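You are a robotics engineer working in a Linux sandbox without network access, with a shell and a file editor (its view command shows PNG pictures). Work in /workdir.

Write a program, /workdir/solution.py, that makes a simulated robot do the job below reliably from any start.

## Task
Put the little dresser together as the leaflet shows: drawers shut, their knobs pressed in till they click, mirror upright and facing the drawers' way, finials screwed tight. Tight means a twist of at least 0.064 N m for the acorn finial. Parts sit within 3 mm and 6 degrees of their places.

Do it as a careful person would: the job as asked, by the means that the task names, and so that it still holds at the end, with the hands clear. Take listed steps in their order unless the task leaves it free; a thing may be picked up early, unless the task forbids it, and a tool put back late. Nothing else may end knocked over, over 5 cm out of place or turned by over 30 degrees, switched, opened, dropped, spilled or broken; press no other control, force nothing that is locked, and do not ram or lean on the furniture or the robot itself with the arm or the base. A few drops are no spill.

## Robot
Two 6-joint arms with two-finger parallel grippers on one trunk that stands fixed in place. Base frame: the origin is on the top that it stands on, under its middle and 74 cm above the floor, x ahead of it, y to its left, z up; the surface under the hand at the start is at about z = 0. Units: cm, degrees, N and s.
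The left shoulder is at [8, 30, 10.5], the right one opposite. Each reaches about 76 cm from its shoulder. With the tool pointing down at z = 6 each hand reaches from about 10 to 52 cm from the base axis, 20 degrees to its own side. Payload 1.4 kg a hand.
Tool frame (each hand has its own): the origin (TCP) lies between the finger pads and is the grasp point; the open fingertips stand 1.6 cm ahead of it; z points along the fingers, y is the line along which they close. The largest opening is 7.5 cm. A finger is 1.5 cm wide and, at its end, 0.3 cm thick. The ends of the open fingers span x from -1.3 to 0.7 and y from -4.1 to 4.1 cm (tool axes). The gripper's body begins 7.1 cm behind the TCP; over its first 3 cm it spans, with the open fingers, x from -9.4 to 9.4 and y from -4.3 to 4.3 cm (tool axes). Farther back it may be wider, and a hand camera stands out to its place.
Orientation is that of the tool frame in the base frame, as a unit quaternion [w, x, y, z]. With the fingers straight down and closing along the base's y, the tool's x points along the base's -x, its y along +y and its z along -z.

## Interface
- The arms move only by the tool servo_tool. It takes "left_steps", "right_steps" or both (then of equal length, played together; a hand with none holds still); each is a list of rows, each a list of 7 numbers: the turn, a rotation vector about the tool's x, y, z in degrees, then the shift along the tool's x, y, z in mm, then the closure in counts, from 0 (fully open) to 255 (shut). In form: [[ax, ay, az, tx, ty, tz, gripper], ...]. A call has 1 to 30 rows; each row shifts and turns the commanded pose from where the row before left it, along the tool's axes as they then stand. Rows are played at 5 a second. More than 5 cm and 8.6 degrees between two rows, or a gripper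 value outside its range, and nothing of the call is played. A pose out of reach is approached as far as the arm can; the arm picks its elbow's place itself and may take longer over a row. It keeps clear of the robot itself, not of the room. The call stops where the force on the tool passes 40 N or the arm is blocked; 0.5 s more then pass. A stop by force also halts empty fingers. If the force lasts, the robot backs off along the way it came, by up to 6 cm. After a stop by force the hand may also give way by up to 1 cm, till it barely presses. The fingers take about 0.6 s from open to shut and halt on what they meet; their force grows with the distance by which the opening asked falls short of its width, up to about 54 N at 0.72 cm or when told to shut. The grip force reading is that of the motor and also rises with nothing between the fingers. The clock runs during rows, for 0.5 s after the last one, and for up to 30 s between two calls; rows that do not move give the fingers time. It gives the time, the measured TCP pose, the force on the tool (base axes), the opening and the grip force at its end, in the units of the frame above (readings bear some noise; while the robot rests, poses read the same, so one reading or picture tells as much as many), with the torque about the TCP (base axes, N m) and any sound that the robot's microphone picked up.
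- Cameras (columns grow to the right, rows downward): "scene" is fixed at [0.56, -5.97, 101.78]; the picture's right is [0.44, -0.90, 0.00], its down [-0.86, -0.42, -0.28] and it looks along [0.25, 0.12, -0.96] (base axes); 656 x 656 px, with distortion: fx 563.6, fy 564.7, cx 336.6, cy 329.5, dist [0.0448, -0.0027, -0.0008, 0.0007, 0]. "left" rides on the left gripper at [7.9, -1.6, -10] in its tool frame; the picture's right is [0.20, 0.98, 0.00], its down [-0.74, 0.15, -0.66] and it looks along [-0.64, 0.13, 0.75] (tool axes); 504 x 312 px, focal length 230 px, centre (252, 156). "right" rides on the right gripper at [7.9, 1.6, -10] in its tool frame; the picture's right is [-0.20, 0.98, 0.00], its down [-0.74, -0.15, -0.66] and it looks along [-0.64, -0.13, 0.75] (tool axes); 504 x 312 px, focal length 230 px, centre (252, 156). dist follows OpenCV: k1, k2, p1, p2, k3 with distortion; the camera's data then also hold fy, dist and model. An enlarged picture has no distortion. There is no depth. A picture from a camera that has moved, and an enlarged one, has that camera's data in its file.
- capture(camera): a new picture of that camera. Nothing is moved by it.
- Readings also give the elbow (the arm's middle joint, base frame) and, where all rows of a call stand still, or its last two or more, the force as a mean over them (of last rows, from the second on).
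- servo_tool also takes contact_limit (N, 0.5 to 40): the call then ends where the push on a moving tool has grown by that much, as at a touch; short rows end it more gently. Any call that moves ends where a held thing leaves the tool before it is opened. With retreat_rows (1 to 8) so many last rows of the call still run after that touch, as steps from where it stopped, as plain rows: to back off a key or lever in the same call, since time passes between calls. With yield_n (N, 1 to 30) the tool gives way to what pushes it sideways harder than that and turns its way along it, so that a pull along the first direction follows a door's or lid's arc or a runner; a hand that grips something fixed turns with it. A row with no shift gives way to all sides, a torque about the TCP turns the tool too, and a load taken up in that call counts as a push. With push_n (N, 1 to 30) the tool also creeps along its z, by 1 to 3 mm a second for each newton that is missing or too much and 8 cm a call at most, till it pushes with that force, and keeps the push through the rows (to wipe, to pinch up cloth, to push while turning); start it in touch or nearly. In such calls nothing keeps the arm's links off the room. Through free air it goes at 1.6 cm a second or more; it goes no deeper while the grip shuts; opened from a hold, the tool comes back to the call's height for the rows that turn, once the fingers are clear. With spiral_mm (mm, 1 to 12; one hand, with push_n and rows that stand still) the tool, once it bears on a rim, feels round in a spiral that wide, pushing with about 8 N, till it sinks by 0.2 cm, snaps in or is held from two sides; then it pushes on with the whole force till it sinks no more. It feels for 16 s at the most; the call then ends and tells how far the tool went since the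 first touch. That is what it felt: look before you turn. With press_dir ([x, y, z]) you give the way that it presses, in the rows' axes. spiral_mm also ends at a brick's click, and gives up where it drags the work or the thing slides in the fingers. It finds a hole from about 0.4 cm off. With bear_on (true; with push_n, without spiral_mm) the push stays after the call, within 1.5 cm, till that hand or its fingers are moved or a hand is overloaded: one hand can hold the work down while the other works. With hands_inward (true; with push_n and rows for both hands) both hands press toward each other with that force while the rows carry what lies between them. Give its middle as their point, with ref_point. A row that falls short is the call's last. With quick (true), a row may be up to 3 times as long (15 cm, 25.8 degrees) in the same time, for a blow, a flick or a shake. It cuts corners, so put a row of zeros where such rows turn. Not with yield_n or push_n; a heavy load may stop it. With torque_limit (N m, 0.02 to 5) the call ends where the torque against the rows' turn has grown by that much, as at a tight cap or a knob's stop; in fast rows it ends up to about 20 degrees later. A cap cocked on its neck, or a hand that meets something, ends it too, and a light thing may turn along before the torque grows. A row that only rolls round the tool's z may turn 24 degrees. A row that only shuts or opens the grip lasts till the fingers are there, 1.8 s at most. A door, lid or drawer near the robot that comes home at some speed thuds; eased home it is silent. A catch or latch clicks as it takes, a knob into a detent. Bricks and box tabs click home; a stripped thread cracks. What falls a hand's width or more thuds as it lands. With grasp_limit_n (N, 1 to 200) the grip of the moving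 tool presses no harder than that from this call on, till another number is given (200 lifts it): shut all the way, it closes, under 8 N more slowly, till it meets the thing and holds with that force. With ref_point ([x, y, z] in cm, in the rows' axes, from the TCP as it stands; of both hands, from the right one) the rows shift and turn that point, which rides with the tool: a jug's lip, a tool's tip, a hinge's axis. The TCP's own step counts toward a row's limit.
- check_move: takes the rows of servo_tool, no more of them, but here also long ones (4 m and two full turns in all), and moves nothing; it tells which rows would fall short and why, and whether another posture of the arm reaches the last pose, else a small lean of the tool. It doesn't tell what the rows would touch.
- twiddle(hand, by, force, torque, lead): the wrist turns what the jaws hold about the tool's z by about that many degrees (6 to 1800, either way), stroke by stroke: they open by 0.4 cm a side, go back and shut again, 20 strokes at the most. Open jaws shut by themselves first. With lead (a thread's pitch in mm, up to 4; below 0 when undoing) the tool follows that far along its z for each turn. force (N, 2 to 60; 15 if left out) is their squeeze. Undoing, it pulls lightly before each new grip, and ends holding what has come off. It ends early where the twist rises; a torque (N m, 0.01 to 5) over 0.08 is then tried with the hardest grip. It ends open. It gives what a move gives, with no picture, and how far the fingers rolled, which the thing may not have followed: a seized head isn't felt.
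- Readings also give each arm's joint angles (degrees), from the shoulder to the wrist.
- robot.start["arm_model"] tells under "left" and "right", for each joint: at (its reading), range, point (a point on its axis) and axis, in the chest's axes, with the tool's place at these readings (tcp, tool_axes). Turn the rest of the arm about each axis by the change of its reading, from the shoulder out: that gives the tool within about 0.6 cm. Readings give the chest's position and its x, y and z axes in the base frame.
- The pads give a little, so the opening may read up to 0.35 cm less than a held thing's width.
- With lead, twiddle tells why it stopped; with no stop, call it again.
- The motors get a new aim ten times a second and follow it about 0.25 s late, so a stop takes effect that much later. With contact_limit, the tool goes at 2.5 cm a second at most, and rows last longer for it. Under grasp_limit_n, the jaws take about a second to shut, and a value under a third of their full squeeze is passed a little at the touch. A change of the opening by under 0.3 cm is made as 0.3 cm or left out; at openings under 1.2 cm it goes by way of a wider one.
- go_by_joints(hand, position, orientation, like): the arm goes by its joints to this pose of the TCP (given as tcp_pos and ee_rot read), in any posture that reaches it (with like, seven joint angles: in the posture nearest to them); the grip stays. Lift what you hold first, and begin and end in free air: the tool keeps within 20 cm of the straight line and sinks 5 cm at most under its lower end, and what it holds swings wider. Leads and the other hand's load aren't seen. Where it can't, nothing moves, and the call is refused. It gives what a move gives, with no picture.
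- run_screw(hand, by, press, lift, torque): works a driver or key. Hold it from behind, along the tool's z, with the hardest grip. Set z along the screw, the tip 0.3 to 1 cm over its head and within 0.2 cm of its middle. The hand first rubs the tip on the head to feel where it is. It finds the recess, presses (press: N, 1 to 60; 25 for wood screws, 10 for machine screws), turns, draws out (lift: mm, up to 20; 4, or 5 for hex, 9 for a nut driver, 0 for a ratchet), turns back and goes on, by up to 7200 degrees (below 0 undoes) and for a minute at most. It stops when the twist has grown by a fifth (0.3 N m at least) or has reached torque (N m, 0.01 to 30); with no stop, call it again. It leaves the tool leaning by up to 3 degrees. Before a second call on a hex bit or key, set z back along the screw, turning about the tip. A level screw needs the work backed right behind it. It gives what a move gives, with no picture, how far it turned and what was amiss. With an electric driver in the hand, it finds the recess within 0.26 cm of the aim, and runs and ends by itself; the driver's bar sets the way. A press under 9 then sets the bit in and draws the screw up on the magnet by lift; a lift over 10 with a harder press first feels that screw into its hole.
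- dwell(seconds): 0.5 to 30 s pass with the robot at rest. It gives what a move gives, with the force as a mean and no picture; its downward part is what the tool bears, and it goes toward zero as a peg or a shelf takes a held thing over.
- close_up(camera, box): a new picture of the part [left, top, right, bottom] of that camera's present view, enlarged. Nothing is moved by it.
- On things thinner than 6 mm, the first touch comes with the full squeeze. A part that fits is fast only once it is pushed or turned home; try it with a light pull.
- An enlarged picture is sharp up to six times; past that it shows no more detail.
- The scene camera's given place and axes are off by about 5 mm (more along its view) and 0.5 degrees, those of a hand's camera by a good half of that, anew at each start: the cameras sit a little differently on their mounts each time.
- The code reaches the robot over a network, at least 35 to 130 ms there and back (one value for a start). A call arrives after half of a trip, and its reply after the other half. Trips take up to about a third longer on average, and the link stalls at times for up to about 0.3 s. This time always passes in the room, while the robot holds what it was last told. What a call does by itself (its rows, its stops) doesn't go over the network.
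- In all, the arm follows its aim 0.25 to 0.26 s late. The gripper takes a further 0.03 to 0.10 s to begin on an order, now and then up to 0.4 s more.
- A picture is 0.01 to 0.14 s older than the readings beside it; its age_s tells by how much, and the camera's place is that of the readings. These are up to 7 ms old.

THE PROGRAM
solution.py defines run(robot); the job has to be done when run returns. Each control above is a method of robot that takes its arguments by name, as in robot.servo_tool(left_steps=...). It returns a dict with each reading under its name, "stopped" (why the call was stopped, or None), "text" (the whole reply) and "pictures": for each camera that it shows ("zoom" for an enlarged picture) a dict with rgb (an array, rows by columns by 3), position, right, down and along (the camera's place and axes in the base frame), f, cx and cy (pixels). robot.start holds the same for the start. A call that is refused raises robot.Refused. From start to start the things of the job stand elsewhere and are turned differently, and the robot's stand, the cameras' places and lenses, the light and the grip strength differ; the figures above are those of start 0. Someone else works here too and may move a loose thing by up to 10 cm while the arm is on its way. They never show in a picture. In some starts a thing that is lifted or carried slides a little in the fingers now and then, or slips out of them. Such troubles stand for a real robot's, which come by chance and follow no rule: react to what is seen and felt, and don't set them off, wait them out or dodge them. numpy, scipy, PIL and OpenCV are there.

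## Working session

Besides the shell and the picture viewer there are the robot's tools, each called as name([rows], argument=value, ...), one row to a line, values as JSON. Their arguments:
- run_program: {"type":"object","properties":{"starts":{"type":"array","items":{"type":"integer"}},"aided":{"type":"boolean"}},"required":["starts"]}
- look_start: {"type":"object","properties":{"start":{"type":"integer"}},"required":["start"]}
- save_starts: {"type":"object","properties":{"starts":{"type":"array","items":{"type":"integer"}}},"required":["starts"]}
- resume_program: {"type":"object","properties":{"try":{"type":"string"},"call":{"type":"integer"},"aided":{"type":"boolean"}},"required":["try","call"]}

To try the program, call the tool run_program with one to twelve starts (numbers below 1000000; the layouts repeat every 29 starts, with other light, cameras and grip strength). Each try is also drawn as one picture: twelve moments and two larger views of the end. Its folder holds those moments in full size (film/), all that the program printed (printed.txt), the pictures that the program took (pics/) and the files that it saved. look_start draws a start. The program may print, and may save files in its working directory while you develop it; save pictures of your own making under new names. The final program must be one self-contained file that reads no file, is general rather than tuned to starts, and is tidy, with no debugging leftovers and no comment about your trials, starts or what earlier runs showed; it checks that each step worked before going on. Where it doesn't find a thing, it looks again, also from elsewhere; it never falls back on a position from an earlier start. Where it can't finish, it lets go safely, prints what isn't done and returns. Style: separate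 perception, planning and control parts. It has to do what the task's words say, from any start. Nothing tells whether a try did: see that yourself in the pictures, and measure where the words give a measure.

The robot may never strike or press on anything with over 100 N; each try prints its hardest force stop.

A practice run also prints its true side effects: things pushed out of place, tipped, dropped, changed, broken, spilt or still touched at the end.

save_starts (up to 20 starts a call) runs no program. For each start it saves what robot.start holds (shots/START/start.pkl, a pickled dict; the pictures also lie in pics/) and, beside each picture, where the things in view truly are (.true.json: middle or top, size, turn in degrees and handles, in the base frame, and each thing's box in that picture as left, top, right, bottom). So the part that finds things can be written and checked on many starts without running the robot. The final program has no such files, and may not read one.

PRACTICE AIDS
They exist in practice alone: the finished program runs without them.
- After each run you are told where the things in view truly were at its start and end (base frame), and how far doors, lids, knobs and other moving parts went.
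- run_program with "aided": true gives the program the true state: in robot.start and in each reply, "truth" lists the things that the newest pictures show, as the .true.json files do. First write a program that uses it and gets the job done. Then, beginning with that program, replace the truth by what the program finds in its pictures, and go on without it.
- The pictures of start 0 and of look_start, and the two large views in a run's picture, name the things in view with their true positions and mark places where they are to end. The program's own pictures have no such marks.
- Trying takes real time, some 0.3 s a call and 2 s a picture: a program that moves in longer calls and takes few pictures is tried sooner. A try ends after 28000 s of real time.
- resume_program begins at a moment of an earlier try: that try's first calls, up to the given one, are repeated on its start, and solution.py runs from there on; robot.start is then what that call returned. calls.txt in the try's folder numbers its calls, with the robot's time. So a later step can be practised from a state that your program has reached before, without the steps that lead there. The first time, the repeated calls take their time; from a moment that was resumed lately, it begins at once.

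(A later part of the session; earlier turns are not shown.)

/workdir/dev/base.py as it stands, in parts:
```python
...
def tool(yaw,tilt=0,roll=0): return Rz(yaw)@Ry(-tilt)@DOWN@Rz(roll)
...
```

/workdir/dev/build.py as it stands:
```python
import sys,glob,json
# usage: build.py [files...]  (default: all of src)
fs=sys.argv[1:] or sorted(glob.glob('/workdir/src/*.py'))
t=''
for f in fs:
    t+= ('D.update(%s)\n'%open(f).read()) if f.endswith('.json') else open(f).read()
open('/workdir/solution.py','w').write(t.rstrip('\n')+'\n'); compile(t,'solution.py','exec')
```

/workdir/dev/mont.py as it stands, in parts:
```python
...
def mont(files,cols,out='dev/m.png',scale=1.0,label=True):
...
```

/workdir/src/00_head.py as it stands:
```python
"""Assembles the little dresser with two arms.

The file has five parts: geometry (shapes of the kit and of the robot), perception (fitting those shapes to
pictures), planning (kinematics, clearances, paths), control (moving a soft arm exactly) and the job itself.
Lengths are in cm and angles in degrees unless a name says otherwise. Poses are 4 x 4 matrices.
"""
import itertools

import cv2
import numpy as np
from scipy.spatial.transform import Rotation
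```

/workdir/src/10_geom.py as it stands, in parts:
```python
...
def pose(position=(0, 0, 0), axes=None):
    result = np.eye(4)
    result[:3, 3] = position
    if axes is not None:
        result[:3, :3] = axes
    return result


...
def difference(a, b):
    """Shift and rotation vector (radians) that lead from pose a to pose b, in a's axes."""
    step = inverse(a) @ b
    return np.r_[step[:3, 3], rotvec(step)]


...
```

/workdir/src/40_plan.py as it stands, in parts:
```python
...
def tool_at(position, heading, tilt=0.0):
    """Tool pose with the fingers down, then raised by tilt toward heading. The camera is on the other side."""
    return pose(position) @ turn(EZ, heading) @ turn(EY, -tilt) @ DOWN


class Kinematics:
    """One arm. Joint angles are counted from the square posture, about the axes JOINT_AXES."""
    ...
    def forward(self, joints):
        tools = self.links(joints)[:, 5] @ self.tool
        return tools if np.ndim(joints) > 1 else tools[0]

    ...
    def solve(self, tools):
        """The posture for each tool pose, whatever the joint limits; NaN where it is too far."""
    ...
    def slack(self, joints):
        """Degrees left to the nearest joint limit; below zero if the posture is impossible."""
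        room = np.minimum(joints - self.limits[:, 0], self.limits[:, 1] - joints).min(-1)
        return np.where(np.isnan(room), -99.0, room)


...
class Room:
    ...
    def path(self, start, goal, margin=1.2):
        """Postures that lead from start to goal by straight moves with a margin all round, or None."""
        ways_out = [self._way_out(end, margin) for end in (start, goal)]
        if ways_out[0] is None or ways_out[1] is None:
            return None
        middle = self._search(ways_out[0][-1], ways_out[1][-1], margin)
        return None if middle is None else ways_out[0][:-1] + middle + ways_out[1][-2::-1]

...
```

View /workdir/start0/pics/000_scene.png

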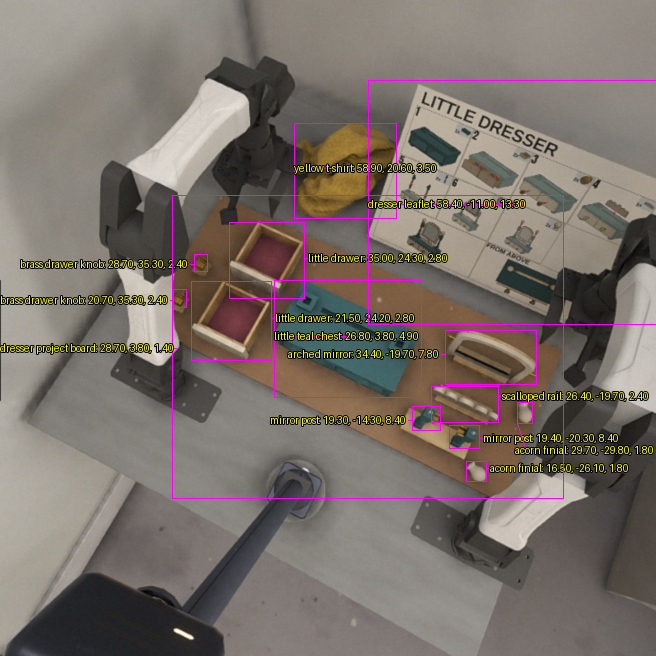

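```bash
cd /workdir; cat dev/ba.py dev/e1.py dev/t2.py dev/t4.py dev/mont.py; ls runs/007_start0 runs/007_start0/pics | head -80; cat shots/0/pics/*scene.true.json | head -c 3000
```

```text
from lib import *
def ba(kind,obs,keys,sig=0.15,reaches=(10,8,6,5,4,3,3),build=None,verbose=True):
    """obs: list of (view,node,scene,free nodes)"""
    build=build or globals()[kind]
    d0=np.array([D[k] for k in keys]); pri=[[f.local.copy() for f in o[3]] for o in obs]
    for reach in reaches:
        sh=Shape(build(D)); dE=[]
        for k in keys:
            D[k]+=1e-3; dE.append((Shape(build(D)).edges[:,:2]-sh.edges[:,:2])/1e-3); D[k]-=1e-3
        dE=np.array(dE)
        H=np.eye(len(keys))/sig**2; g=-(np.array([D[k] for k in keys])-d0)/sig**2
        for (v,n,scene,free),pr in zip(obs,pri):
            for m in scene:
                if m.name==n.name: m.shape=sh
            fit([(v,n)],scene,free,reaches=(reach,),commit=False,priors=pr)
            o=Outline(v,n,scene,spacing=2.5,most=1500)
            if len(o.points)<5: continue
            o.search(reach); gaps,w=o.misfit(reach*0.5); J=o.jacobian(free)
            Jn=o.jacobian([n])[:,:3] if n not in v.camera.chain() else None
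            dP=dE[:,o.edge,0]*(1-o.share)[None,:,None]+dE[:,o.edge,1]*o.share[None,:,None]
            Jd=np.einsum('knc,nc->nk',dP,Jn)
            P=np.zeros((6*len(free),)*2)
            for i,f in enumerate(free): P[6*i:6*i+6,6*i:6*i+6]=np.linalg.inv(f.cov+1e-10*np.eye(6))
            w=w/4
            A=(J.T*w)@J+P; B=(J.T*w)@Jd; a=(J.T*w)@gaps-P@np.concatenate([difference(p,f.local) for p,f in zip(pr,free)])
            H+=(Jd.T*w)@Jd-B.T@np.linalg.solve(A,B); g+=(Jd.T*w)@gaps-B.T@np.linalg.solve(A,a)
        st=np.linalg.solve(H,g)
        for k,s in zip(keys,st): D[k]=float(D[k]+s)
    sd=np.sqrt(np.diag(np.linalg.inv(H)))
    if verbose: print(kind,' '.join(f'{k}={D[k]:.3f}({s:.3f})' for k,s in zip(keys,sd)))
    sh=Shape(build(D))
    for (v,n,scene,free),pr in zip(obs,pri):
        for m in scene:
            if m.name==n.name: m.shape=sh
    print([round(float(fit([(v,n)],scene,free,reaches=(3,),commit=False,priors=pr).get(n,(0,0))[0]),2) for (v,n,scene,free),pr in zip(obs,pri)])
def saveD(): json.dump(D,open('/workdir/dev/D.json','w'))
def scene_of(start):
    T=json.load(open(f'/workdir/shots/{start}/pics/000_scene.true.json'))['things']
    sh={k:Shape(globals()[k](D)) for k in MAKE.values()}
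    ns=[Node(MAKE[t['name']],truepose(t),sh[MAKE[t['name']]]) for t in T if t['name'] in MAKE]
    t=[t for t in T if 'board' in t['name']][0]
    return ns+[Node('board',flat(*t['centre'][:2],0,t['yaw']),Shape(box(span(36),span(15),(0,0.6),CORK)))]
def loadpic(path):
    p=json.load(open(path[:-4]+'.json')); p['rgb']=cv2.imread(path)[...,::-1]; return p
def scene_obs(start,pics,kind,which=0):
    """camera rotation first from all parts in all pics"""
    sc=scene_of(start); cam=Node('cam',campose(pics[0])); cam.doubt(0.5,0.6)
    vs=[View(p,cam) for p in pics]
    fit([(v,n) for v in vs for n in sc if n.name in('chest','drawer')],sc,[cam],reaches=(50,30,15,8,4))
    return sc,cam
import pickle
def run(robot):
    side='left'; k=Kinematics(robot.start['arm_model'][side],np.array(robot.start['chest position']))
    def quat(q): return Rotation.from_quat(q[1:]+q[:1]).as_matrix()
    S=dict(c=pose(robot.start[side+'_tcp_pos'],quat(robot.start[side+'_ee_rot']))); LOG=[]
    def go(q,snap=True,hold=1,tag=''):
        q0=k.solve(S['c']); n=int(np.abs(q-q0).max()/3.5)+1; rows=[]
        for T in k.forward(np.linspace(q0,q,n+1)[1:]):
            d=difference(S['c'],T); rows.append([*np.degrees(d[3:]),*d[:3]*10,0]); S['c']=T
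        rows+=[[0]*7]*hold
        for i in range(0,len(rows),30): r=robot.servo_tool(left_steps=[[float(x) for x in a] for a in rows[i:i+30]])
        e=dict(cmd=q,r={a:b for a,b in r.items() if a!='pictures'},tag=tag)
        if snap: e['pic']=robot.capture(camera=side)['pictures'][side]
        LOG.append(e)
    go(k.solve(tool_at((36,24,16),-10,8)),False)
    q0=k.solve(tool_at((25,6,14),-35,8)); go(q0)
    for j in range(6):
        for a in [1,2,3,2.5,2,1.5,1,0.5,0,-1,-0.5,0,0.5,1,1.5,2,0]:
            q=q0.copy(); q[j]+=a*(1 if j<3 else 1.5); go(q,tag=j)
    rng=np.random.default_rng(0)
    for i in range(24):
        T=tool_at((26+rng.uniform(-5,5),5+rng.uniform(-5,8),rng.uniform(15,18)),rng.uniform(-110,20),rng.uniform(0,15))@turn(EX,rng.uniform(-15,15))
        q=k.solve(T)
        if k.slack(q)>2: go(q,tag='r')
    pickle.dump((LOG,robot.start),open('log.pkl','wb'))
from ba import *
D.update(s_x=8.9,c_top=7.6,c_tz=6.8,c_z2=6.1,c_z1=1.8,s_y=2.6,sl_y=2.6)
obs={'chest':[],'drawer':[]}
for st,files in ((0,[f'runs/003_start0/pics/00{i}_zoom.png' for i in (8,9)]),(0,'007_start0'),(17,'007_start17'),(19,'007_start19')):
    pics=[loadpic(f) for f in files] if isinstance(files,list) else [l['pic'] for l in pickle.load(open(f'runs/{files}/log.pkl','rb'))[:3]]
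    sc,cam=scene_obs(st,pics,None); print(st,difference(campose(pics[0]),cam.pose)*[1,1,1,57,57,57])
    for p in pics:
        for i,n in enumerate(sc):
            if n.name in obs:
                c=Node('c',cam.pose); v=View(p,c)
                if v.inside(v.project(n.pose[:3,3]+[0,0,2])[0],100):
                    s2=[Node(m.name,m.pose,m.shape) for m in sc]; s2[i].doubt((0.3,0.3,0.3),1); c.doubt((0.01,0.01,1),0.01)
                    obs[n.name].append((v,s2[i],s2,[c,s2[i]]))
for l in pickle.load(open('runs/005_start0/log.pkl','rb')):
    if l['box'] is not None: continue
    sc=scene_of(0); c=Node('c',campose(l['pic'])); c.doubt(0.7,3); v=View(l['pic'],c)
    r=fit([(v,n) for n in sc if n.name in('chest','drawer')],sc,[c],reaches=(25,20,12,8,4,3),commit=False)
    print(l['name'],difference(campose(l['pic']),c.pose)*[1,1,1,57,57,57],[(n.name,round(a,2),b) for n,(a,b) in r.items()])
    for n,(a,b) in r.items():
        if a>0.4 and b>120:
            c2=Node('c',c.pose); c2.doubt(0.7,3); obs[n.name].append((View(l['pic'],c2),n,sc,[c2]))
ba('chest',obs['chest'],[k for k in D if k.split('_')[0] in('c','s','sl') and k not in('c_w','s_z','sl_z')])
ba('drawer',obs['drawer'],[k for k in D if k[0]=='d' and k not in('d_fw','d_fz1','d_hr')])
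saveD()
mont([draw(*((o[0],[o[1]],o[2]))) for o in obs['chest'][2:4]+obs['drawer'][4:6]],2)
from ba import *
def quat(q): return Rotation.from_quat(q[1:]+q[:1]).as_matrix()
for st in (0,16):
    LOG,S=pickle.load(open(f'runs/008_start{st}/log.pkl','rb')); side='left'
    k=Kinematics(S['arm_model'][side],np.array(S['chest position']))
    M=inverse(pose(S['left_tcp_pos'],quat(S['left_ee_rot'])))@campose(S['pictures'][side])
    n=Node('f',np.eye(4),Shape(fingers(D))); c=Node('c',M); c.doubt(0.2,0.3); v=View(S['pictures'][side],c); v.size=np.array([504,225])
    fit([(v,n)],[n],[c],reaches=(12,8,4,3)); M=c.local
    sc=scene_of(st); out=[]; err=np.eye(4)
    for e in LOG[1:]:
        r=e['r']; q=k.from_readings(r['left_joint angles']); T=k.forward(q)
        h=Node('h',T@err,Shape(fingers(D))); h.doubt(0.7,3); c=Node('c',M,parent=h); v=View(e['pic'],c)
        s=fit([(v,n) for n in sc if n.name in('chest','drawer')],sc+[h],[h],reaches=(25,15,8,4,3) if not out or e['tag']=='r' else (8,4,3))
        if e['tag']!='r': err=inverse(T)@h.pose
        J=k.jacobian(q); tau=np.degrees(J.T@np.r_[np.array(r['left_force'])/100,r['left_moment']])
        out.append((e['tag'],e['cmd'],q,k.solve(h.pose),tau,s[sc[0]][0]))
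    pickle.dump(out,open(f'dev/j{st}.pkl','wb'))
    print('start',st)
    for j in range(6):
        o=[x for x in out if x[0]==j]; q0=out[0][1][j]
        print('j',j,'cmd ',np.array([x[1][j]-q0 for x in o])); print('    read',np.array([x[2][j]-q0 for x in o])); print('    t-r ',np.array([x[3][j]-x[2][j] for x in o]))
    E=np.array([x[1]-x[2] for x in out]); TA=np.array([x[4] for x in out])
    print('kp Nm/rad',np.array([np.polyfit(np.radians(E[:,j]),TA[:,j],1)[0] for j in range(6)]))
    R=np.array([np.r_[x[2],x[3]-x[2],x[5]] for x in out if x[0]=='r'])
    if st==0: print(R)
    print(R[:,6:].mean(0),R[:,6:].std(0))
import sys
from PIL import Image, ImageDraw
def mont(files,cols,out='dev/m.png',scale=1.0,label=True):
    ims=[Image.open(f).convert('RGB') if isinstance(f,str) else Image.fromarray(f) for f in files]
    ims=[i.resize((int(i.width*scale),int(i.height*scale)),Image.LANCZOS) if scale!=1 else i for i in ims]
    w=max(i.width for i in ims); h=max(i.height for i in ims)
    W=Image.new('RGB',(w*cols,h*((len(ims)+cols-1)//cols)))
    for k,i in enumerate(ims):
        if label and isinstance(files[k],str): ImageDraw.Draw(i).text((2,2),files[k].split('/')[-1][:-4],fill=(255,255,0))
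        W.paste(i,((k%cols)*w,(k//cols)*h))
    W.save(out)
if __name__=='__main__':
    mont(sys.argv[3:],int(sys.argv[1]),scale=float(sys.argv[2]))
runs/007_start0:
calls.txt
film
film.png
log.pkl
pics
printed.txt
solution.py

runs/007_start0/pics:
000_left.json
000_left.png
000_right.json
000_right.png
000_scene.json
000_scene.png
005_scene.json
005_scene.png
006_zoom.json
006_zoom.png
007_zoom.json
007_zoom.png
008_zoom.json
008_zoom.png
009_zoom.json
009_zoom.png
010_zoom.json
010_zoom.png
011_zoom.json
011_zoom.png
012_zoom.json
012_zoom.png
013_zoom.json
013_zoom.png
014_zoom.json
014_zoom.png
015_zoom.json
015_zoom.png
016_zoom.json
016_zoom.png
{"time_s": 0.0, "things": [{"name": "little teal chest", "centre": [26.8, 3.8, 4.9], "size": [22.8, 11.3, 8.6], "yaw": -90.0, "tilt": 0, "foot_top_z": [0.6, 9.2], "box": [274, 280, 421, 397]}, {"name": "little drawer", "centre": [21.5, 24.2, 2.8], "size": [10.4, 4.6, 10.6], "yaw": -90.0, "tilt": 88, "foot_top_z": [0.3, 5.2], "box": [191, 281, 271, 360]}, {"name": "little drawer", "centre": [35.0, 24.3, 2.8], "size": [10.4, 4.6, 10.6], "yaw": -90.0, "tilt": 88, "foot_top_z": [0.3, 5.2], "box": [229, 222, 304, 298]}, {"name": "scalloped rail", "centre": [26.4, -19.7, 2.4], "size": [12.0, 0.8, 3.5], "yaw": -90.0, "tilt": 0, "foot_top_z": [0.6, 4.1], "box": [431, 386, 498, 422]}, {"name": "mirror post", "centre": [19.3, -14.3, 8.4], "size": [2.6, 1.6, 15.5], "yaw": -90.0, "tilt": 0, "foot_top_z": [0.6, 16.1], "box": [412, 406, 440, 430]}, {"name": "mirror post", "centre": [19.4, -20.3, 8.4], "size": [2.6, 1.6, 15.5], "yaw": 90.0, "tilt": 0, "foot_top_z": [0.6, 16.1], "box": [449, 425, 479, 448]}, {"name": "arched mirror", "centre": [34.4, -19.7, 7.8], "size": [15.8, 1.2, 14.4], "yaw": -90.0, "tilt": 0, "foot_top_z": [0.6, 15.0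], "box": [445, 330, 536, 384]}, {"name": "brass drawer knob", "centre": [20.7, 35.3, 2.4], "size": [2.0, 2.0, 3.2], "yaw": -90.0, "tilt": 90, "foot_top_z": [1.4, 3.4], "box": [173, 289, 186, 307]}, {"name": "brass drawer knob", "centre": [28.7, 35.3, 2.4], "size": [2.0, 2.0, 3.2], "yaw": -90.0, "tilt": 90, "foot_top_z": [1.4, 3.4], "box": [194, 254, 207, 271]}, {"name": "acorn finial", "centre": [16.5, -26.1, 1.8], "size": [2.4, 2.4, 3.4], "yaw": 158.0, "tilt": 90, "foot_top_z": [0.4, 3.2], "box": [466, 461, 486, 481]}, {"name": "acorn finial", "centre": [29.7, -29.8, 1.8], "size": [2.4, 2.4, 3.4], "yaw": 124.0, "tilt": 90, "foot_top_z": [0.4, 3.2], "box": [517, 402, 532, 423]}, {"name": "yellow t-shirt", "centre": [58.9, 20.6, 3.5], "corners": [[47.4, 23.6, 0.3], [64.0, 12.0, 5.9], [68.6, 20.4, 3.1], [57.1, 32.9, 0.5]], "top_z": 10.3, "own_corners": [[61.3, 14.6, 0.1], [56.6, 19.7, 0.1], [60.0, 31.2, 0.1], [62.8, 23.0, 0.1]], "lies_open": 0.17, "neck": [61.0, 22.2, 7.7], "box": [294, 123, 396, 218]}, {"name": "dresser leaflet", "centre": [58.4, -11.0, 13.3], "size": [42.0, 19.3, 26.5], "yaw": -90.0, "tilt": 0, "foot_top_z": [0.0, 26.5], "box": [368, 80, 677, 324]}, {"name": "dresser project board", "centre": [28.7, 3.8, 1.4], "size": [72.0, 30.0, 2.8], "yaw": -90.0, "tilt": 0, "foot_top_z": [0.0, 2.8], "box": [172, 195, 563, 498]}]}
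```

```bash
cd /workdir; python3 -c "
import pickle
for s in (0,17,19):
    L=pickle.load(open(f'runs/007_start{s}/log.pkl','rb'))
    print(s,[(l['name'],l['pic']['rgb'].shape[:2],round(l['pic']['f'])) for l in L])
"; ls runs/003_start0/pics runs/004_start19/pics runs/005_start0/pics runs/006_start19/pics | grep -v json | tr '\n' ' '; cat runs/007_start0/solution.py | tail -30
```

```text
0 [('little teal chest', (656, 656), 2420), ('little drawer', (656, 656), 3431), ('little drawer', (656, 656), 3429), ('scalloped rail', (656, 656), 3439), ('mirror post', (656, 656), 3302), ('mirror post', (656, 656), 3280), ('arched mirror', (656, 656), 3370), ('brass drawer knob', (656, 656), 3436), ('brass drawer knob', (656, 656), 3439), ('acorn finial', (656, 656), 3447), ('acorn finial', (656, 656), 3447)]
17 [('little teal chest', (656, 656), 2399), ('little drawer', (656, 656), 3593), ('little drawer', (656, 656), 3587), ('scalloped rail', (656, 656), 3601), ('mirror post', (656, 656), 2974), ('mirror post', (656, 656), 2872), ('arched mirror', (656, 656), 3128), ('brass drawer knob', (656, 656), 3598), ('brass drawer knob', (656, 656), 3595), ('acorn finial', (656, 656), 3595), ('acorn finial', (656, 656), 3590)]
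19 [('little teal chest', (656, 656), 3056), ('little drawer', (656, 656), 5385), ('little drawer', (656, 656), 5377), ('scalloped rail', (656, 656), 4758), ('mirror post', (656, 656), 3747), ('mirror post', (656, 656), 3546), ('arched mirror', (656, 656), 3641), ('brass drawer knob', (656, 656), 5381), ('acorn finial', (656, 656), 5381), ('acorn finial', (656, 656), 5377)]
runs/003_start0/pics: 000_left.png 000_right.png 000_scene.png 002_scene.png 003_zoom.png 004_zoom.png 005_zoom.png 006_zoom.png 007_zoom.png 008_zoom.png 009_zoom.png 010_zoom.png 011_zoom.png 012_zoom.png  runs/004_start19/pics: 000_left.png 000_right.png 000_scene.png 001_zoom.png 002_zoom.png 003_zoom.png 004_zoom.png 005_zoom.png 006_zoom.png  runs/005_start0/pics: 000_left.png 000_right.png 000_scene.png 006_left.png 009_left.png 011_left.png 012_zoom.png 016_left.png 018_left.png 020_left.png 022_left.png 029_right.png 031_right.png 033_right.png 036_right.png 038_right.png  runs/006_start19/pics: 000_left.png 000_right.png 000_scene.png 003_zoom.png 005_zoom.png 007_right.png 009_zoom.png 012_zoom.png 016_zoom.png 017_right.png 022_zoom.png         n=int(max(1,np.ceil(np.linalg.norm(p-s.cp)/step),np.ceil(np.degrees(np.linalg.norm(w))/7)))
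        rows=[];Rc=s.cR
        for i in range(n):
            rows.append(list(np.degrees(w)/n)+list(Rc.T@(p-s.cp)/n*10)+[s.g]); Rc=Rc@rv(w/n)
        rows+=[[0]*6+[s.g]]*hold
        for i in range(0,len(rows),30):
            r=s.r.servo_tool(**{s.side+'_steps':[[float(x) for x in a] for a in rows[i:i+30]]},**kw)
        s.cp=p; s.cR=R; s.read(r)
        print(s.side,'t',r['t'],'cmd',p,'err',s.p-p,np.degrees(Rot.from_matrix(s.R@R.T).as_rotvec()),'q',s.q,'F',r[s.side+'_force'],r['stopped'],[k for k in r if 'reach' in k])
        return r
    def snap(s,name,box=None,cam=None):
        cam=cam or s.side
        r=s.r.capture(camera=cam) if box is None else s.r.close_up(camera=cam,box=box)
        pic=r['pictures'][cam if box is None else 'zoom']
        LOG.append(dict(name=name,side=s.side,cam=cam,pic=pic,p=s.p,R=s.R,q=s.q,box=box,g=s.g))
        return pic
def save(): pickle.dump(LOG,open('log.pkl','wb'))
def proj(c,p):
    d=np.array(p)-c['position']; z=d@c['along']; return np.array([c['cx']+c['f']*(d@c['right'])/z, c['cy']+c['f']*(d@c['down'])/z]),z
def run(robot):
    Rr=H(robot,'right'); L=H(robot,'left'); c=robot.start['pictures']['scene']
    Rr.go([34,-42,14],tool(-20)); Rr.go([6,-58,14],tool(-90)); Rr.go([-15,-48,14],tool(-140))
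    r=robot.capture(camera='scene')
    for t in r['truth']:
        if any(k in t['name'] for k in ('leaflet','shirt','board','spindle','top rail','armchair')): continue
        u,z=proj(c,t['centre']); h=max(54,0.6*max(t['size'])*c['f']/z)
        Rr.snap(t['name'],[float(u[0]-h),float(u[1]-h),float(u[0]+h),float(u[1]+h)],cam='scene'); LOG[-1]['truth']=t
    if c['position'][1]>-100:
      Rr.go([6,-58,14],tool(-90));Rr.go([34,-42,18],tool(-20,15))
    save()
```

```bash
cd /workdir; python3 -c "
import sys; sys.path.insert(0,'dev')
from mont import mont
import pickle
ims=[]
for s,ids in ((17,(3,4,6)),(19,(4,6,7))):
    L=pickle.load(open(f'runs/007_start{s}/log.pkl','rb'))
    ims+=[L[i]['pic']['rgb'] for i in ids]
mont(ims,3,scale=0.9)
"; python3 dev/mont.py 3 1 runs/005_start0/pics/0{29,31,33,36,38}_right.png runs/006_start19/pics/007_right.png runs/006_start19/pics/017_right.png runs/005_start0/pics/0{06,09}_left.png; cp dev/m.png dev/m2.png;  python3 -c "
import sys; sys.path.insert(0,'dev')
from mont import mont
import pickle
ims=[]
for s,ids in ((17,(3,4,6)),(19,(4,6,7))):
    L=pickle.load(open(f'runs/007_start{s}/log.pkl','rb'))
    ims+=[L[i]['pic']['rgb'] for i in ids]
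mont(ims,3,scale=0.9)
"
```

```text
(no output)
```

View /workdir/dev/m.png

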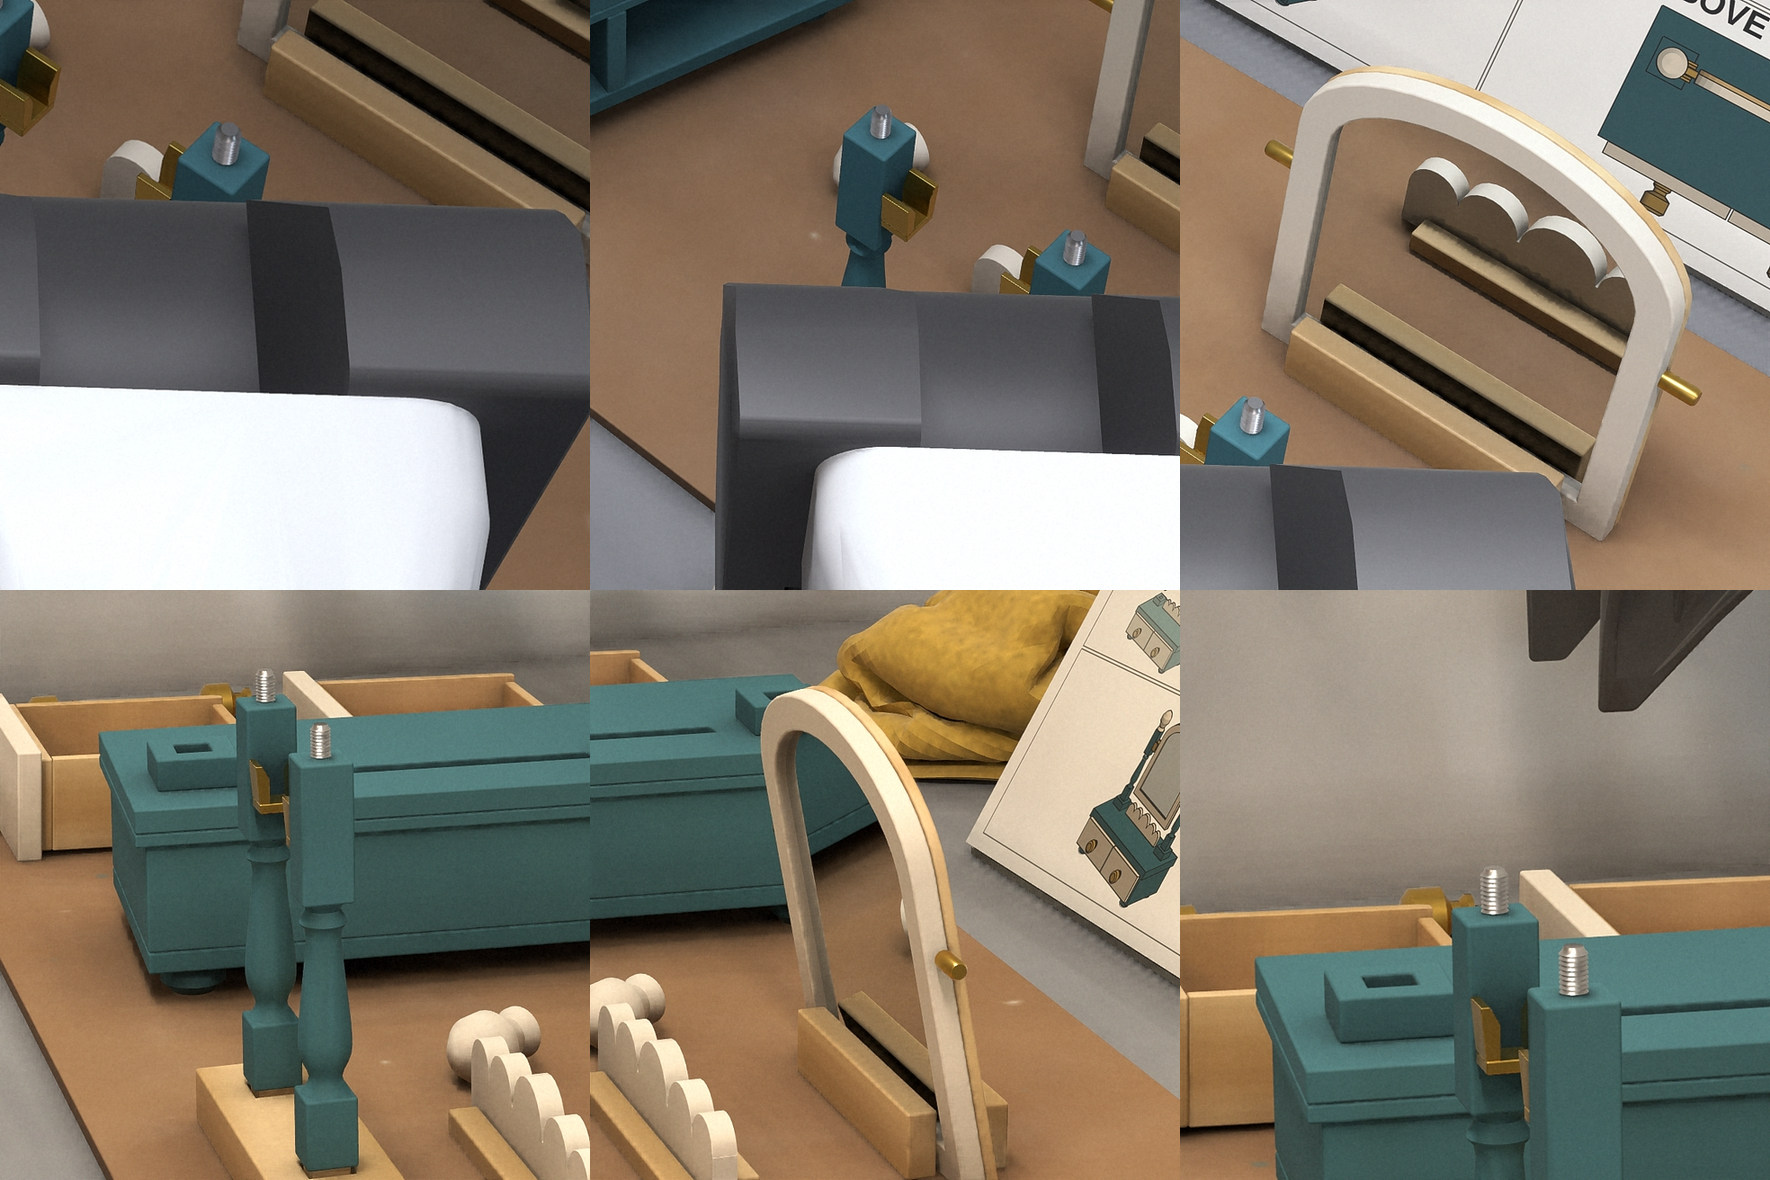

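View /workdir/dev/m2.png

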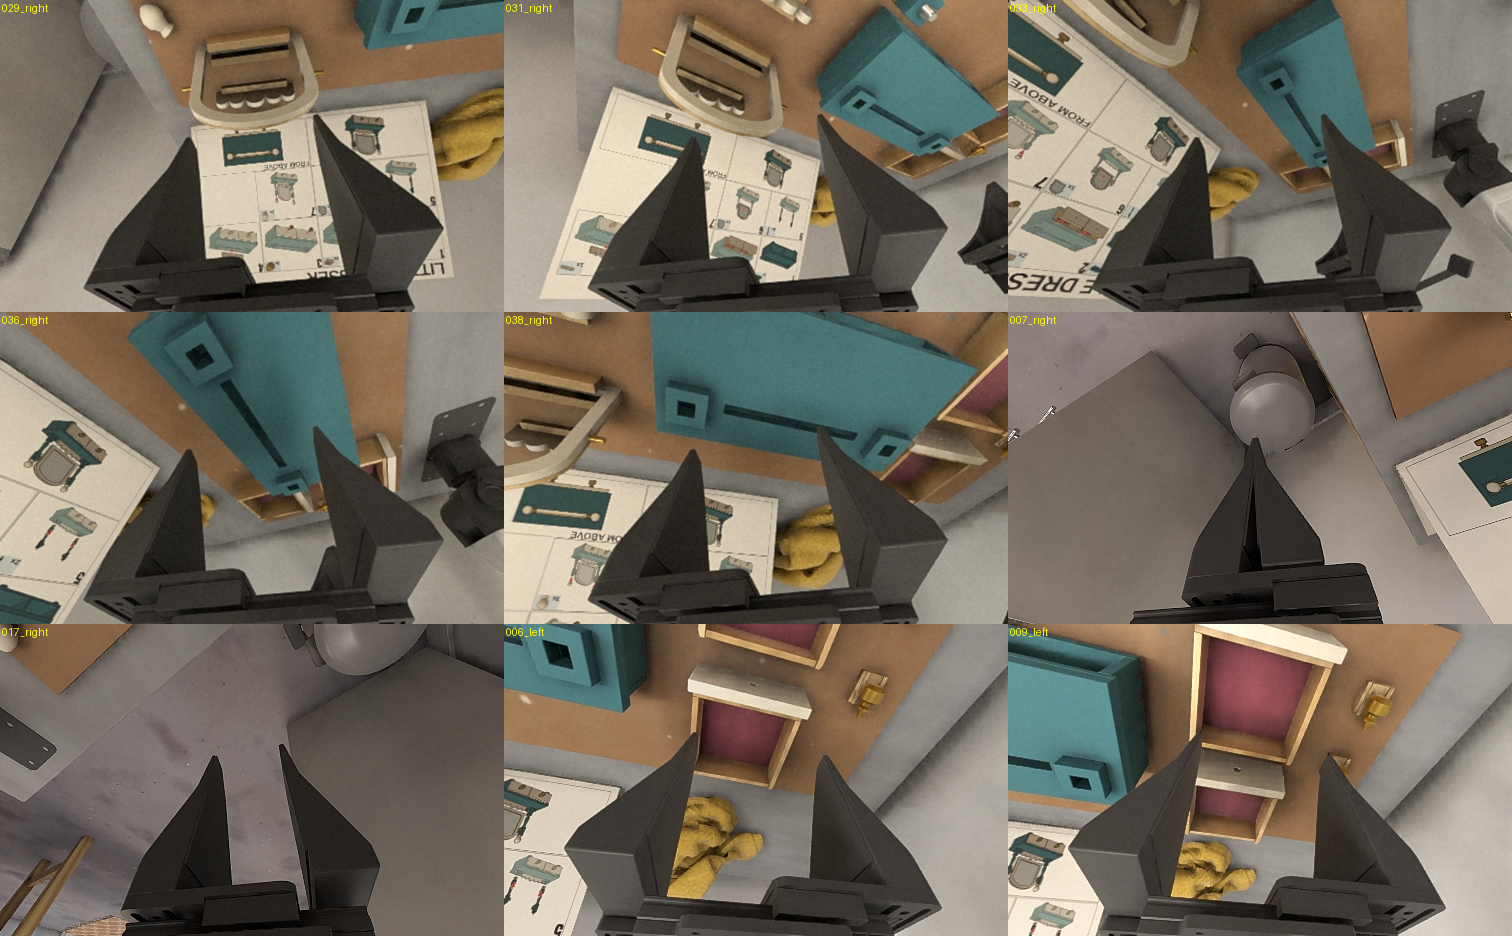

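```bash
cd /workdir; python3 -c "
import sys; sys.path.insert(0,'dev')
from mont import mont
import pickle,cv2
ims=[]
def crop(a,h=100,c=(328,328)): return cv2.resize(a[c[1]-h:c[1]+h,c[0]-h:c[0]+h],(440,440),interpolation=cv2.INTER_CUBIC)
L={s:pickle.load(open(f'runs/007_start{s}/log.pkl','rb')) for s in (0,17,19)}
for s,i,h in ((0,7,100),(0,8,100),(17,7,100),(17,8,100),(0,9,90),(0,10,90),(17,9,90),(17,10,90),(19,8,130),(19,9,130),(0,3,260),(19,3,300)):
    ims.append(crop(L[s][i]['pic']['rgb'],h))
mont(ims,4)
"
```

```text
(no output)
```

View /workdir/dev/m.png

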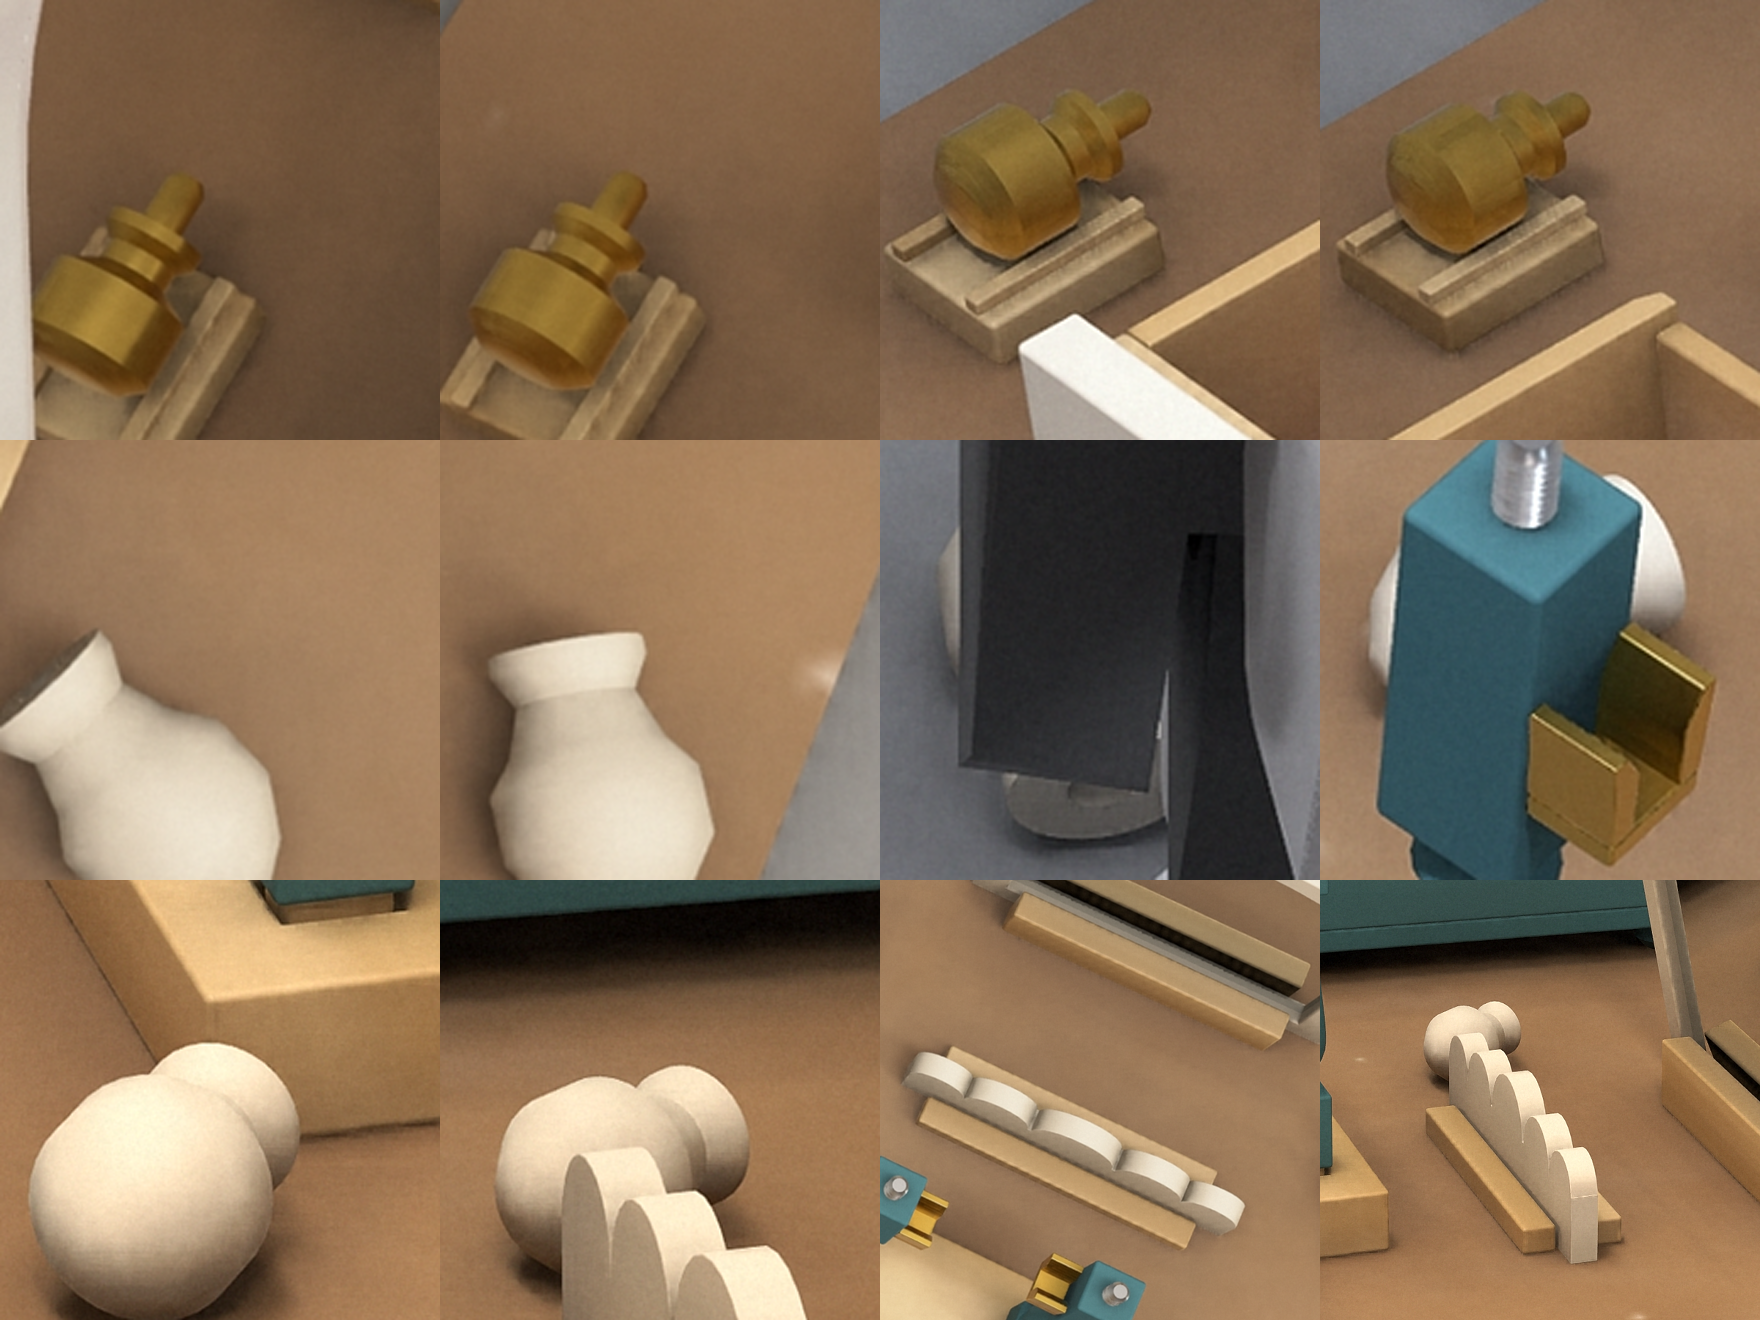

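```bash
cd /workdir; cat > dev/t6.py <<'E'
from lib import *
for st in (0,16):
    out=pickle.load(open(f'dev/j{st}.pkl','rb'))
    for j in range(6):
        o=[x for x in out if x[0]==j]; q0=out[0][1][j]
        if j in (0,3): print('j',j,'cmd ',np.array([x[1][j]-q0 for x in o]))
        print(' ',j,' read',np.array([x[2][j]-q0 for x in o]))
LOG,S=pickle.load(open(f'runs/008_start0/log.pkl','rb'))
k=Kinematics(S['arm_model']['left'],np.array(S['chest position'])); print(k.points,k.tool[:3,3],k.limits)
print(LOG[5]['r']['text']); print({a:b for a,b in LOG[5]['pic'].items() if a!='rgb'})
E
python3 dev/t6.py
```

```text
j 0 cmd  [ 1.   2.   3.   2.5  2.   1.5  1.   0.5  0.  -1.  -0.5  0.   0.5  1.   1.5  2.   0. ]
  0  read [ 0.49  1.59  2.39  2.29  2.09  1.89  1.19  0.79  0.19 -0.71 -0.61 -0.41 -0.11  0.29  0.79  1.29  0.09]
  1  read [1.03 1.03 1.83 1.83 1.73 1.73 1.73 1.53 1.53 0.23 0.23 0.23 0.33 0.33 0.33 1.03 0.93]
  2  read [0.83 1.53 2.73 2.83 2.83 2.73 2.13 1.73 1.13 0.23 0.23 0.33 0.33 0.33 0.73 1.83 1.23]
j 3 cmd  [ 1.5   3.    4.5   3.75  3.    2.25  1.5   0.75  0.   -1.5  -0.75  0.    0.75  1.5   2.25  3.    0.  ]
  3  read [ 0.46  1.86  3.26  3.36  3.26  3.26  2.16  1.66  0.96 -0.84 -0.74 -0.74 -0.34  0.36  1.06  2.26  1.06]
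  4  read [ 0.76  2.16  3.66  3.76  3.66  3.36  2.56  1.86  1.16 -0.54 -0.44 -0.34 -0.14  0.66  1.46  2.36  1.16]
  5  read [ 0.86  2.56  3.86  3.96  3.66  3.16  2.46  1.76  1.16 -0.54 -0.54 -0.54 -0.14  0.66  1.56  1.96  1.06]
j 0 cmd  [ 1.   2.   3.   2.5  2.   1.5  1.   0.5  0.  -1.  -0.5  0.   0.5  1.   1.5  2.   0. ]
  0  read [ 0.64  1.64  2.74  2.64  2.44  2.04  1.44  1.04  0.44 -0.56 -0.56 -0.26  0.04  0.54  1.24  1.64  0.44]
  1  read [0.73 0.73 1.73 1.73 1.73 1.73 1.73 1.63 1.43 0.03 0.13 0.13 0.13 0.13 0.13 0.63 0.53]
  2  read [0.07 1.07 2.27 2.27 2.27 2.27 1.97 1.67 1.47 0.17 0.17 0.17 0.17 0.27 0.77 1.37 1.27]
j 3 cmd  [ 1.5   3.    4.5   3.75  3.    2.25  1.5   0.75  0.   -1.5  -0.75  0.    0.75  1.5   2.25  3.    0.  ]
  3  read [ 0.9  2.5  3.8  3.8  3.7  3.6  2.8  1.8  0.9 -0.4 -0.4 -0.4  0.1  1.2  1.6  2.4  0.9]
  4  read [ 0.65  2.05  3.75  3.75  3.65  2.75  2.25  1.25  0.95 -0.85 -0.85 -0.75  0.15  0.55  1.45  2.25  0.55]
  5  read [ 0.61  2.11  3.61  3.71  3.61  3.11  2.71  1.61  1.11 -0.39 -0.49 -0.39  0.11  1.01  1.51  2.41  1.01]
[[ 5.99 30.    6.4 ]
 [ 7.99 30.   10.49]
 [ 7.99 30.   36.89]
 [32.49 30.   42.9 ]
 [32.49 30.   35.49]
 [32.49 30.   31.97]] [28.09 30.   18.86] [[-173.  148.]
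 [ -88.  118.]
 [ -88.   85.]
 [-178.   -2.]
 [ -88.   88.]
 [-118.  118.]]
t: 9.5
left_tcp_pos: [25.76, 6.76, 13.79]
left_ee_rot: [0.053, 0.284, 0.957, -0.018]
left_force: [4.2, -3.9, 2.5]
left_moment: [0.01, 0.08, -0.06]
left_finger_gap: 7.5
left_grasp_force: 0.0
left_joint angles: [48.3, 10.8, 0.0, 89.1, 73.9, 91.5, 15.1]
left_elbow: [10.62, 24.82, 36.4]
right_tcp_pos: [39.82, -29.51, 12.49]
right_ee_rot: [-0.003, -0.009, 1.0, 0.009]
right_force: [0.5, 0.2, 0.1]
right_moment: [0.04, 0.02, -0.02]
right_finger_gap: 7.5
right_grasp_force: 0.0
right_joint angles: [0.4, 25.2, 0.0, 73.8, 81.4, 89.1, -0.6]
right_elbow: [19.2, -29.9, 34.41]
left joints allow a turn about the tool's z of: [140.0, -100.0]
chest position: [-0.01, -0.0, 10.49]
chest axes: [[1.0, 0.0, 0.0], [0.0, 1.0, 0.0], [0.0, 0.0, 1.0]]
{'position': array([17.38, 10.29, 22.78]), 'right': array([ 0.36,  0.93, -0.03]), 'down': array([ 0.64, -0.23,  0.73]), 'along': array([ 0.68, -0.29, -0.68]), 'f': 229.8, 'cx': 252.0, 'cy': 156.0, 'age_s': 0.102}
```

```bash
cd /workdir; cat > dev/e2.py <<'E'
import pickle
def run(robot):
    side='left'; k=Kinematics(robot.start['arm_model'][side],np.array(robot.start['chest position']))
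    def quat(q): return Rotation.from_quat(q[1:]+q[:1]).as_matrix()
    S=dict(c=pose(robot.start[side+'_tcp_pos'],quat(robot.start[side+'_ee_rot']))); LOG=[]
    def play(qs,tag='',g=0,**kw):
        rows=[]
        for T in k.forward(np.array(qs)):
            d=difference(S['c'],T); rows.append([*np.degrees(d[3:]),*d[:3]*10,g]); S['c']=T
        for i in range(0,len(rows),30): r=robot.servo_tool(left_steps=[[float(x) for x in a] for a in rows[i:i+30]],**kw)
        q=k.solve(pose(r['left_tcp_pos'],quat(r['left_ee_rot'])))
        LOG.append(dict(cmd=qs[-1],q=q,r={a:b for a,b in r.items() if a!='pictures'},tag=tag)); return q
    def go(q,hold=1,tag='',step=3.5,g=0):
        q0=k.solve(S['c']); n=int(np.abs(q-q0).max()/step)+1
        return play(list(np.linspace(q0,q,n+1)[1:])+[q]*hold,tag,g)
    go(k.solve(tool_at((36,24,16),-10,8)))
    q0=k.solve(tool_at((25,6,15),-35,10)); go(q0-3); go(q0)
    # all joints together, small ramps
    for a in np.r_[np.arange(0.1,2.55,0.1),np.arange(2.4,-1.55,-0.1)]: go(q0+a,tag='ramp',hold=0)
    # repeatability of an approach
    for amp,n in ((3,3),(3,8),(4,2)):
        for a in np.arange(0,1,0.1):
            go(q0+a-amp,tag='back'); play(list(np.linspace(q0+a-amp,q0+a,n+1)[1:])+[q0+a],tag=f'app{amp}_{n}')
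    # dither
    for a in np.arange(0,1,0.1):
        play([q0+a+s*np.array([.5,1,1,1,1,1]) for s in (2,-2,1.7,-1.5,1.3,-1.1,0.9,-0.7,0.4,0,0)],tag='dither')
    # pulses
    for A in (1.0,1.3,1.6,2.0):
        q=go(q0-3); q=go(q0,tag='p0')
        for i in range(6): q=play([q+A*np.array([.5,1,1,1,1,1]),q,q],tag=f'pulse{A}')
        for i in range(6): q=play([q-A*np.array([.5,1,1,1,1,1]),q,q],tag=f'pulse-{A}')
    # sag over postures
    rng=np.random.default_rng(0)
    for i in range(25):
        q=k.solve(tool_at((rng.uniform(20,38),rng.uniform(-2,25),rng.uniform(20,28)),rng.uniform(-80,0),rng.uniform(20,70)))
        if k.slack(q)>5:
            go(q-3); go(q,tag='up'); go(q+3); go(q,tag='down')
    # stiffness
    T=tool_at((36,40,16),10,8); go(k.solve(T))
    pickle.dump((LOG,robot.start),open('log.pkl','wb'))
E
python3 dev/build.py src/00_head.py src/10_geom.py src/40_plan.py dev/e2.py
```

```text
(no output)
```

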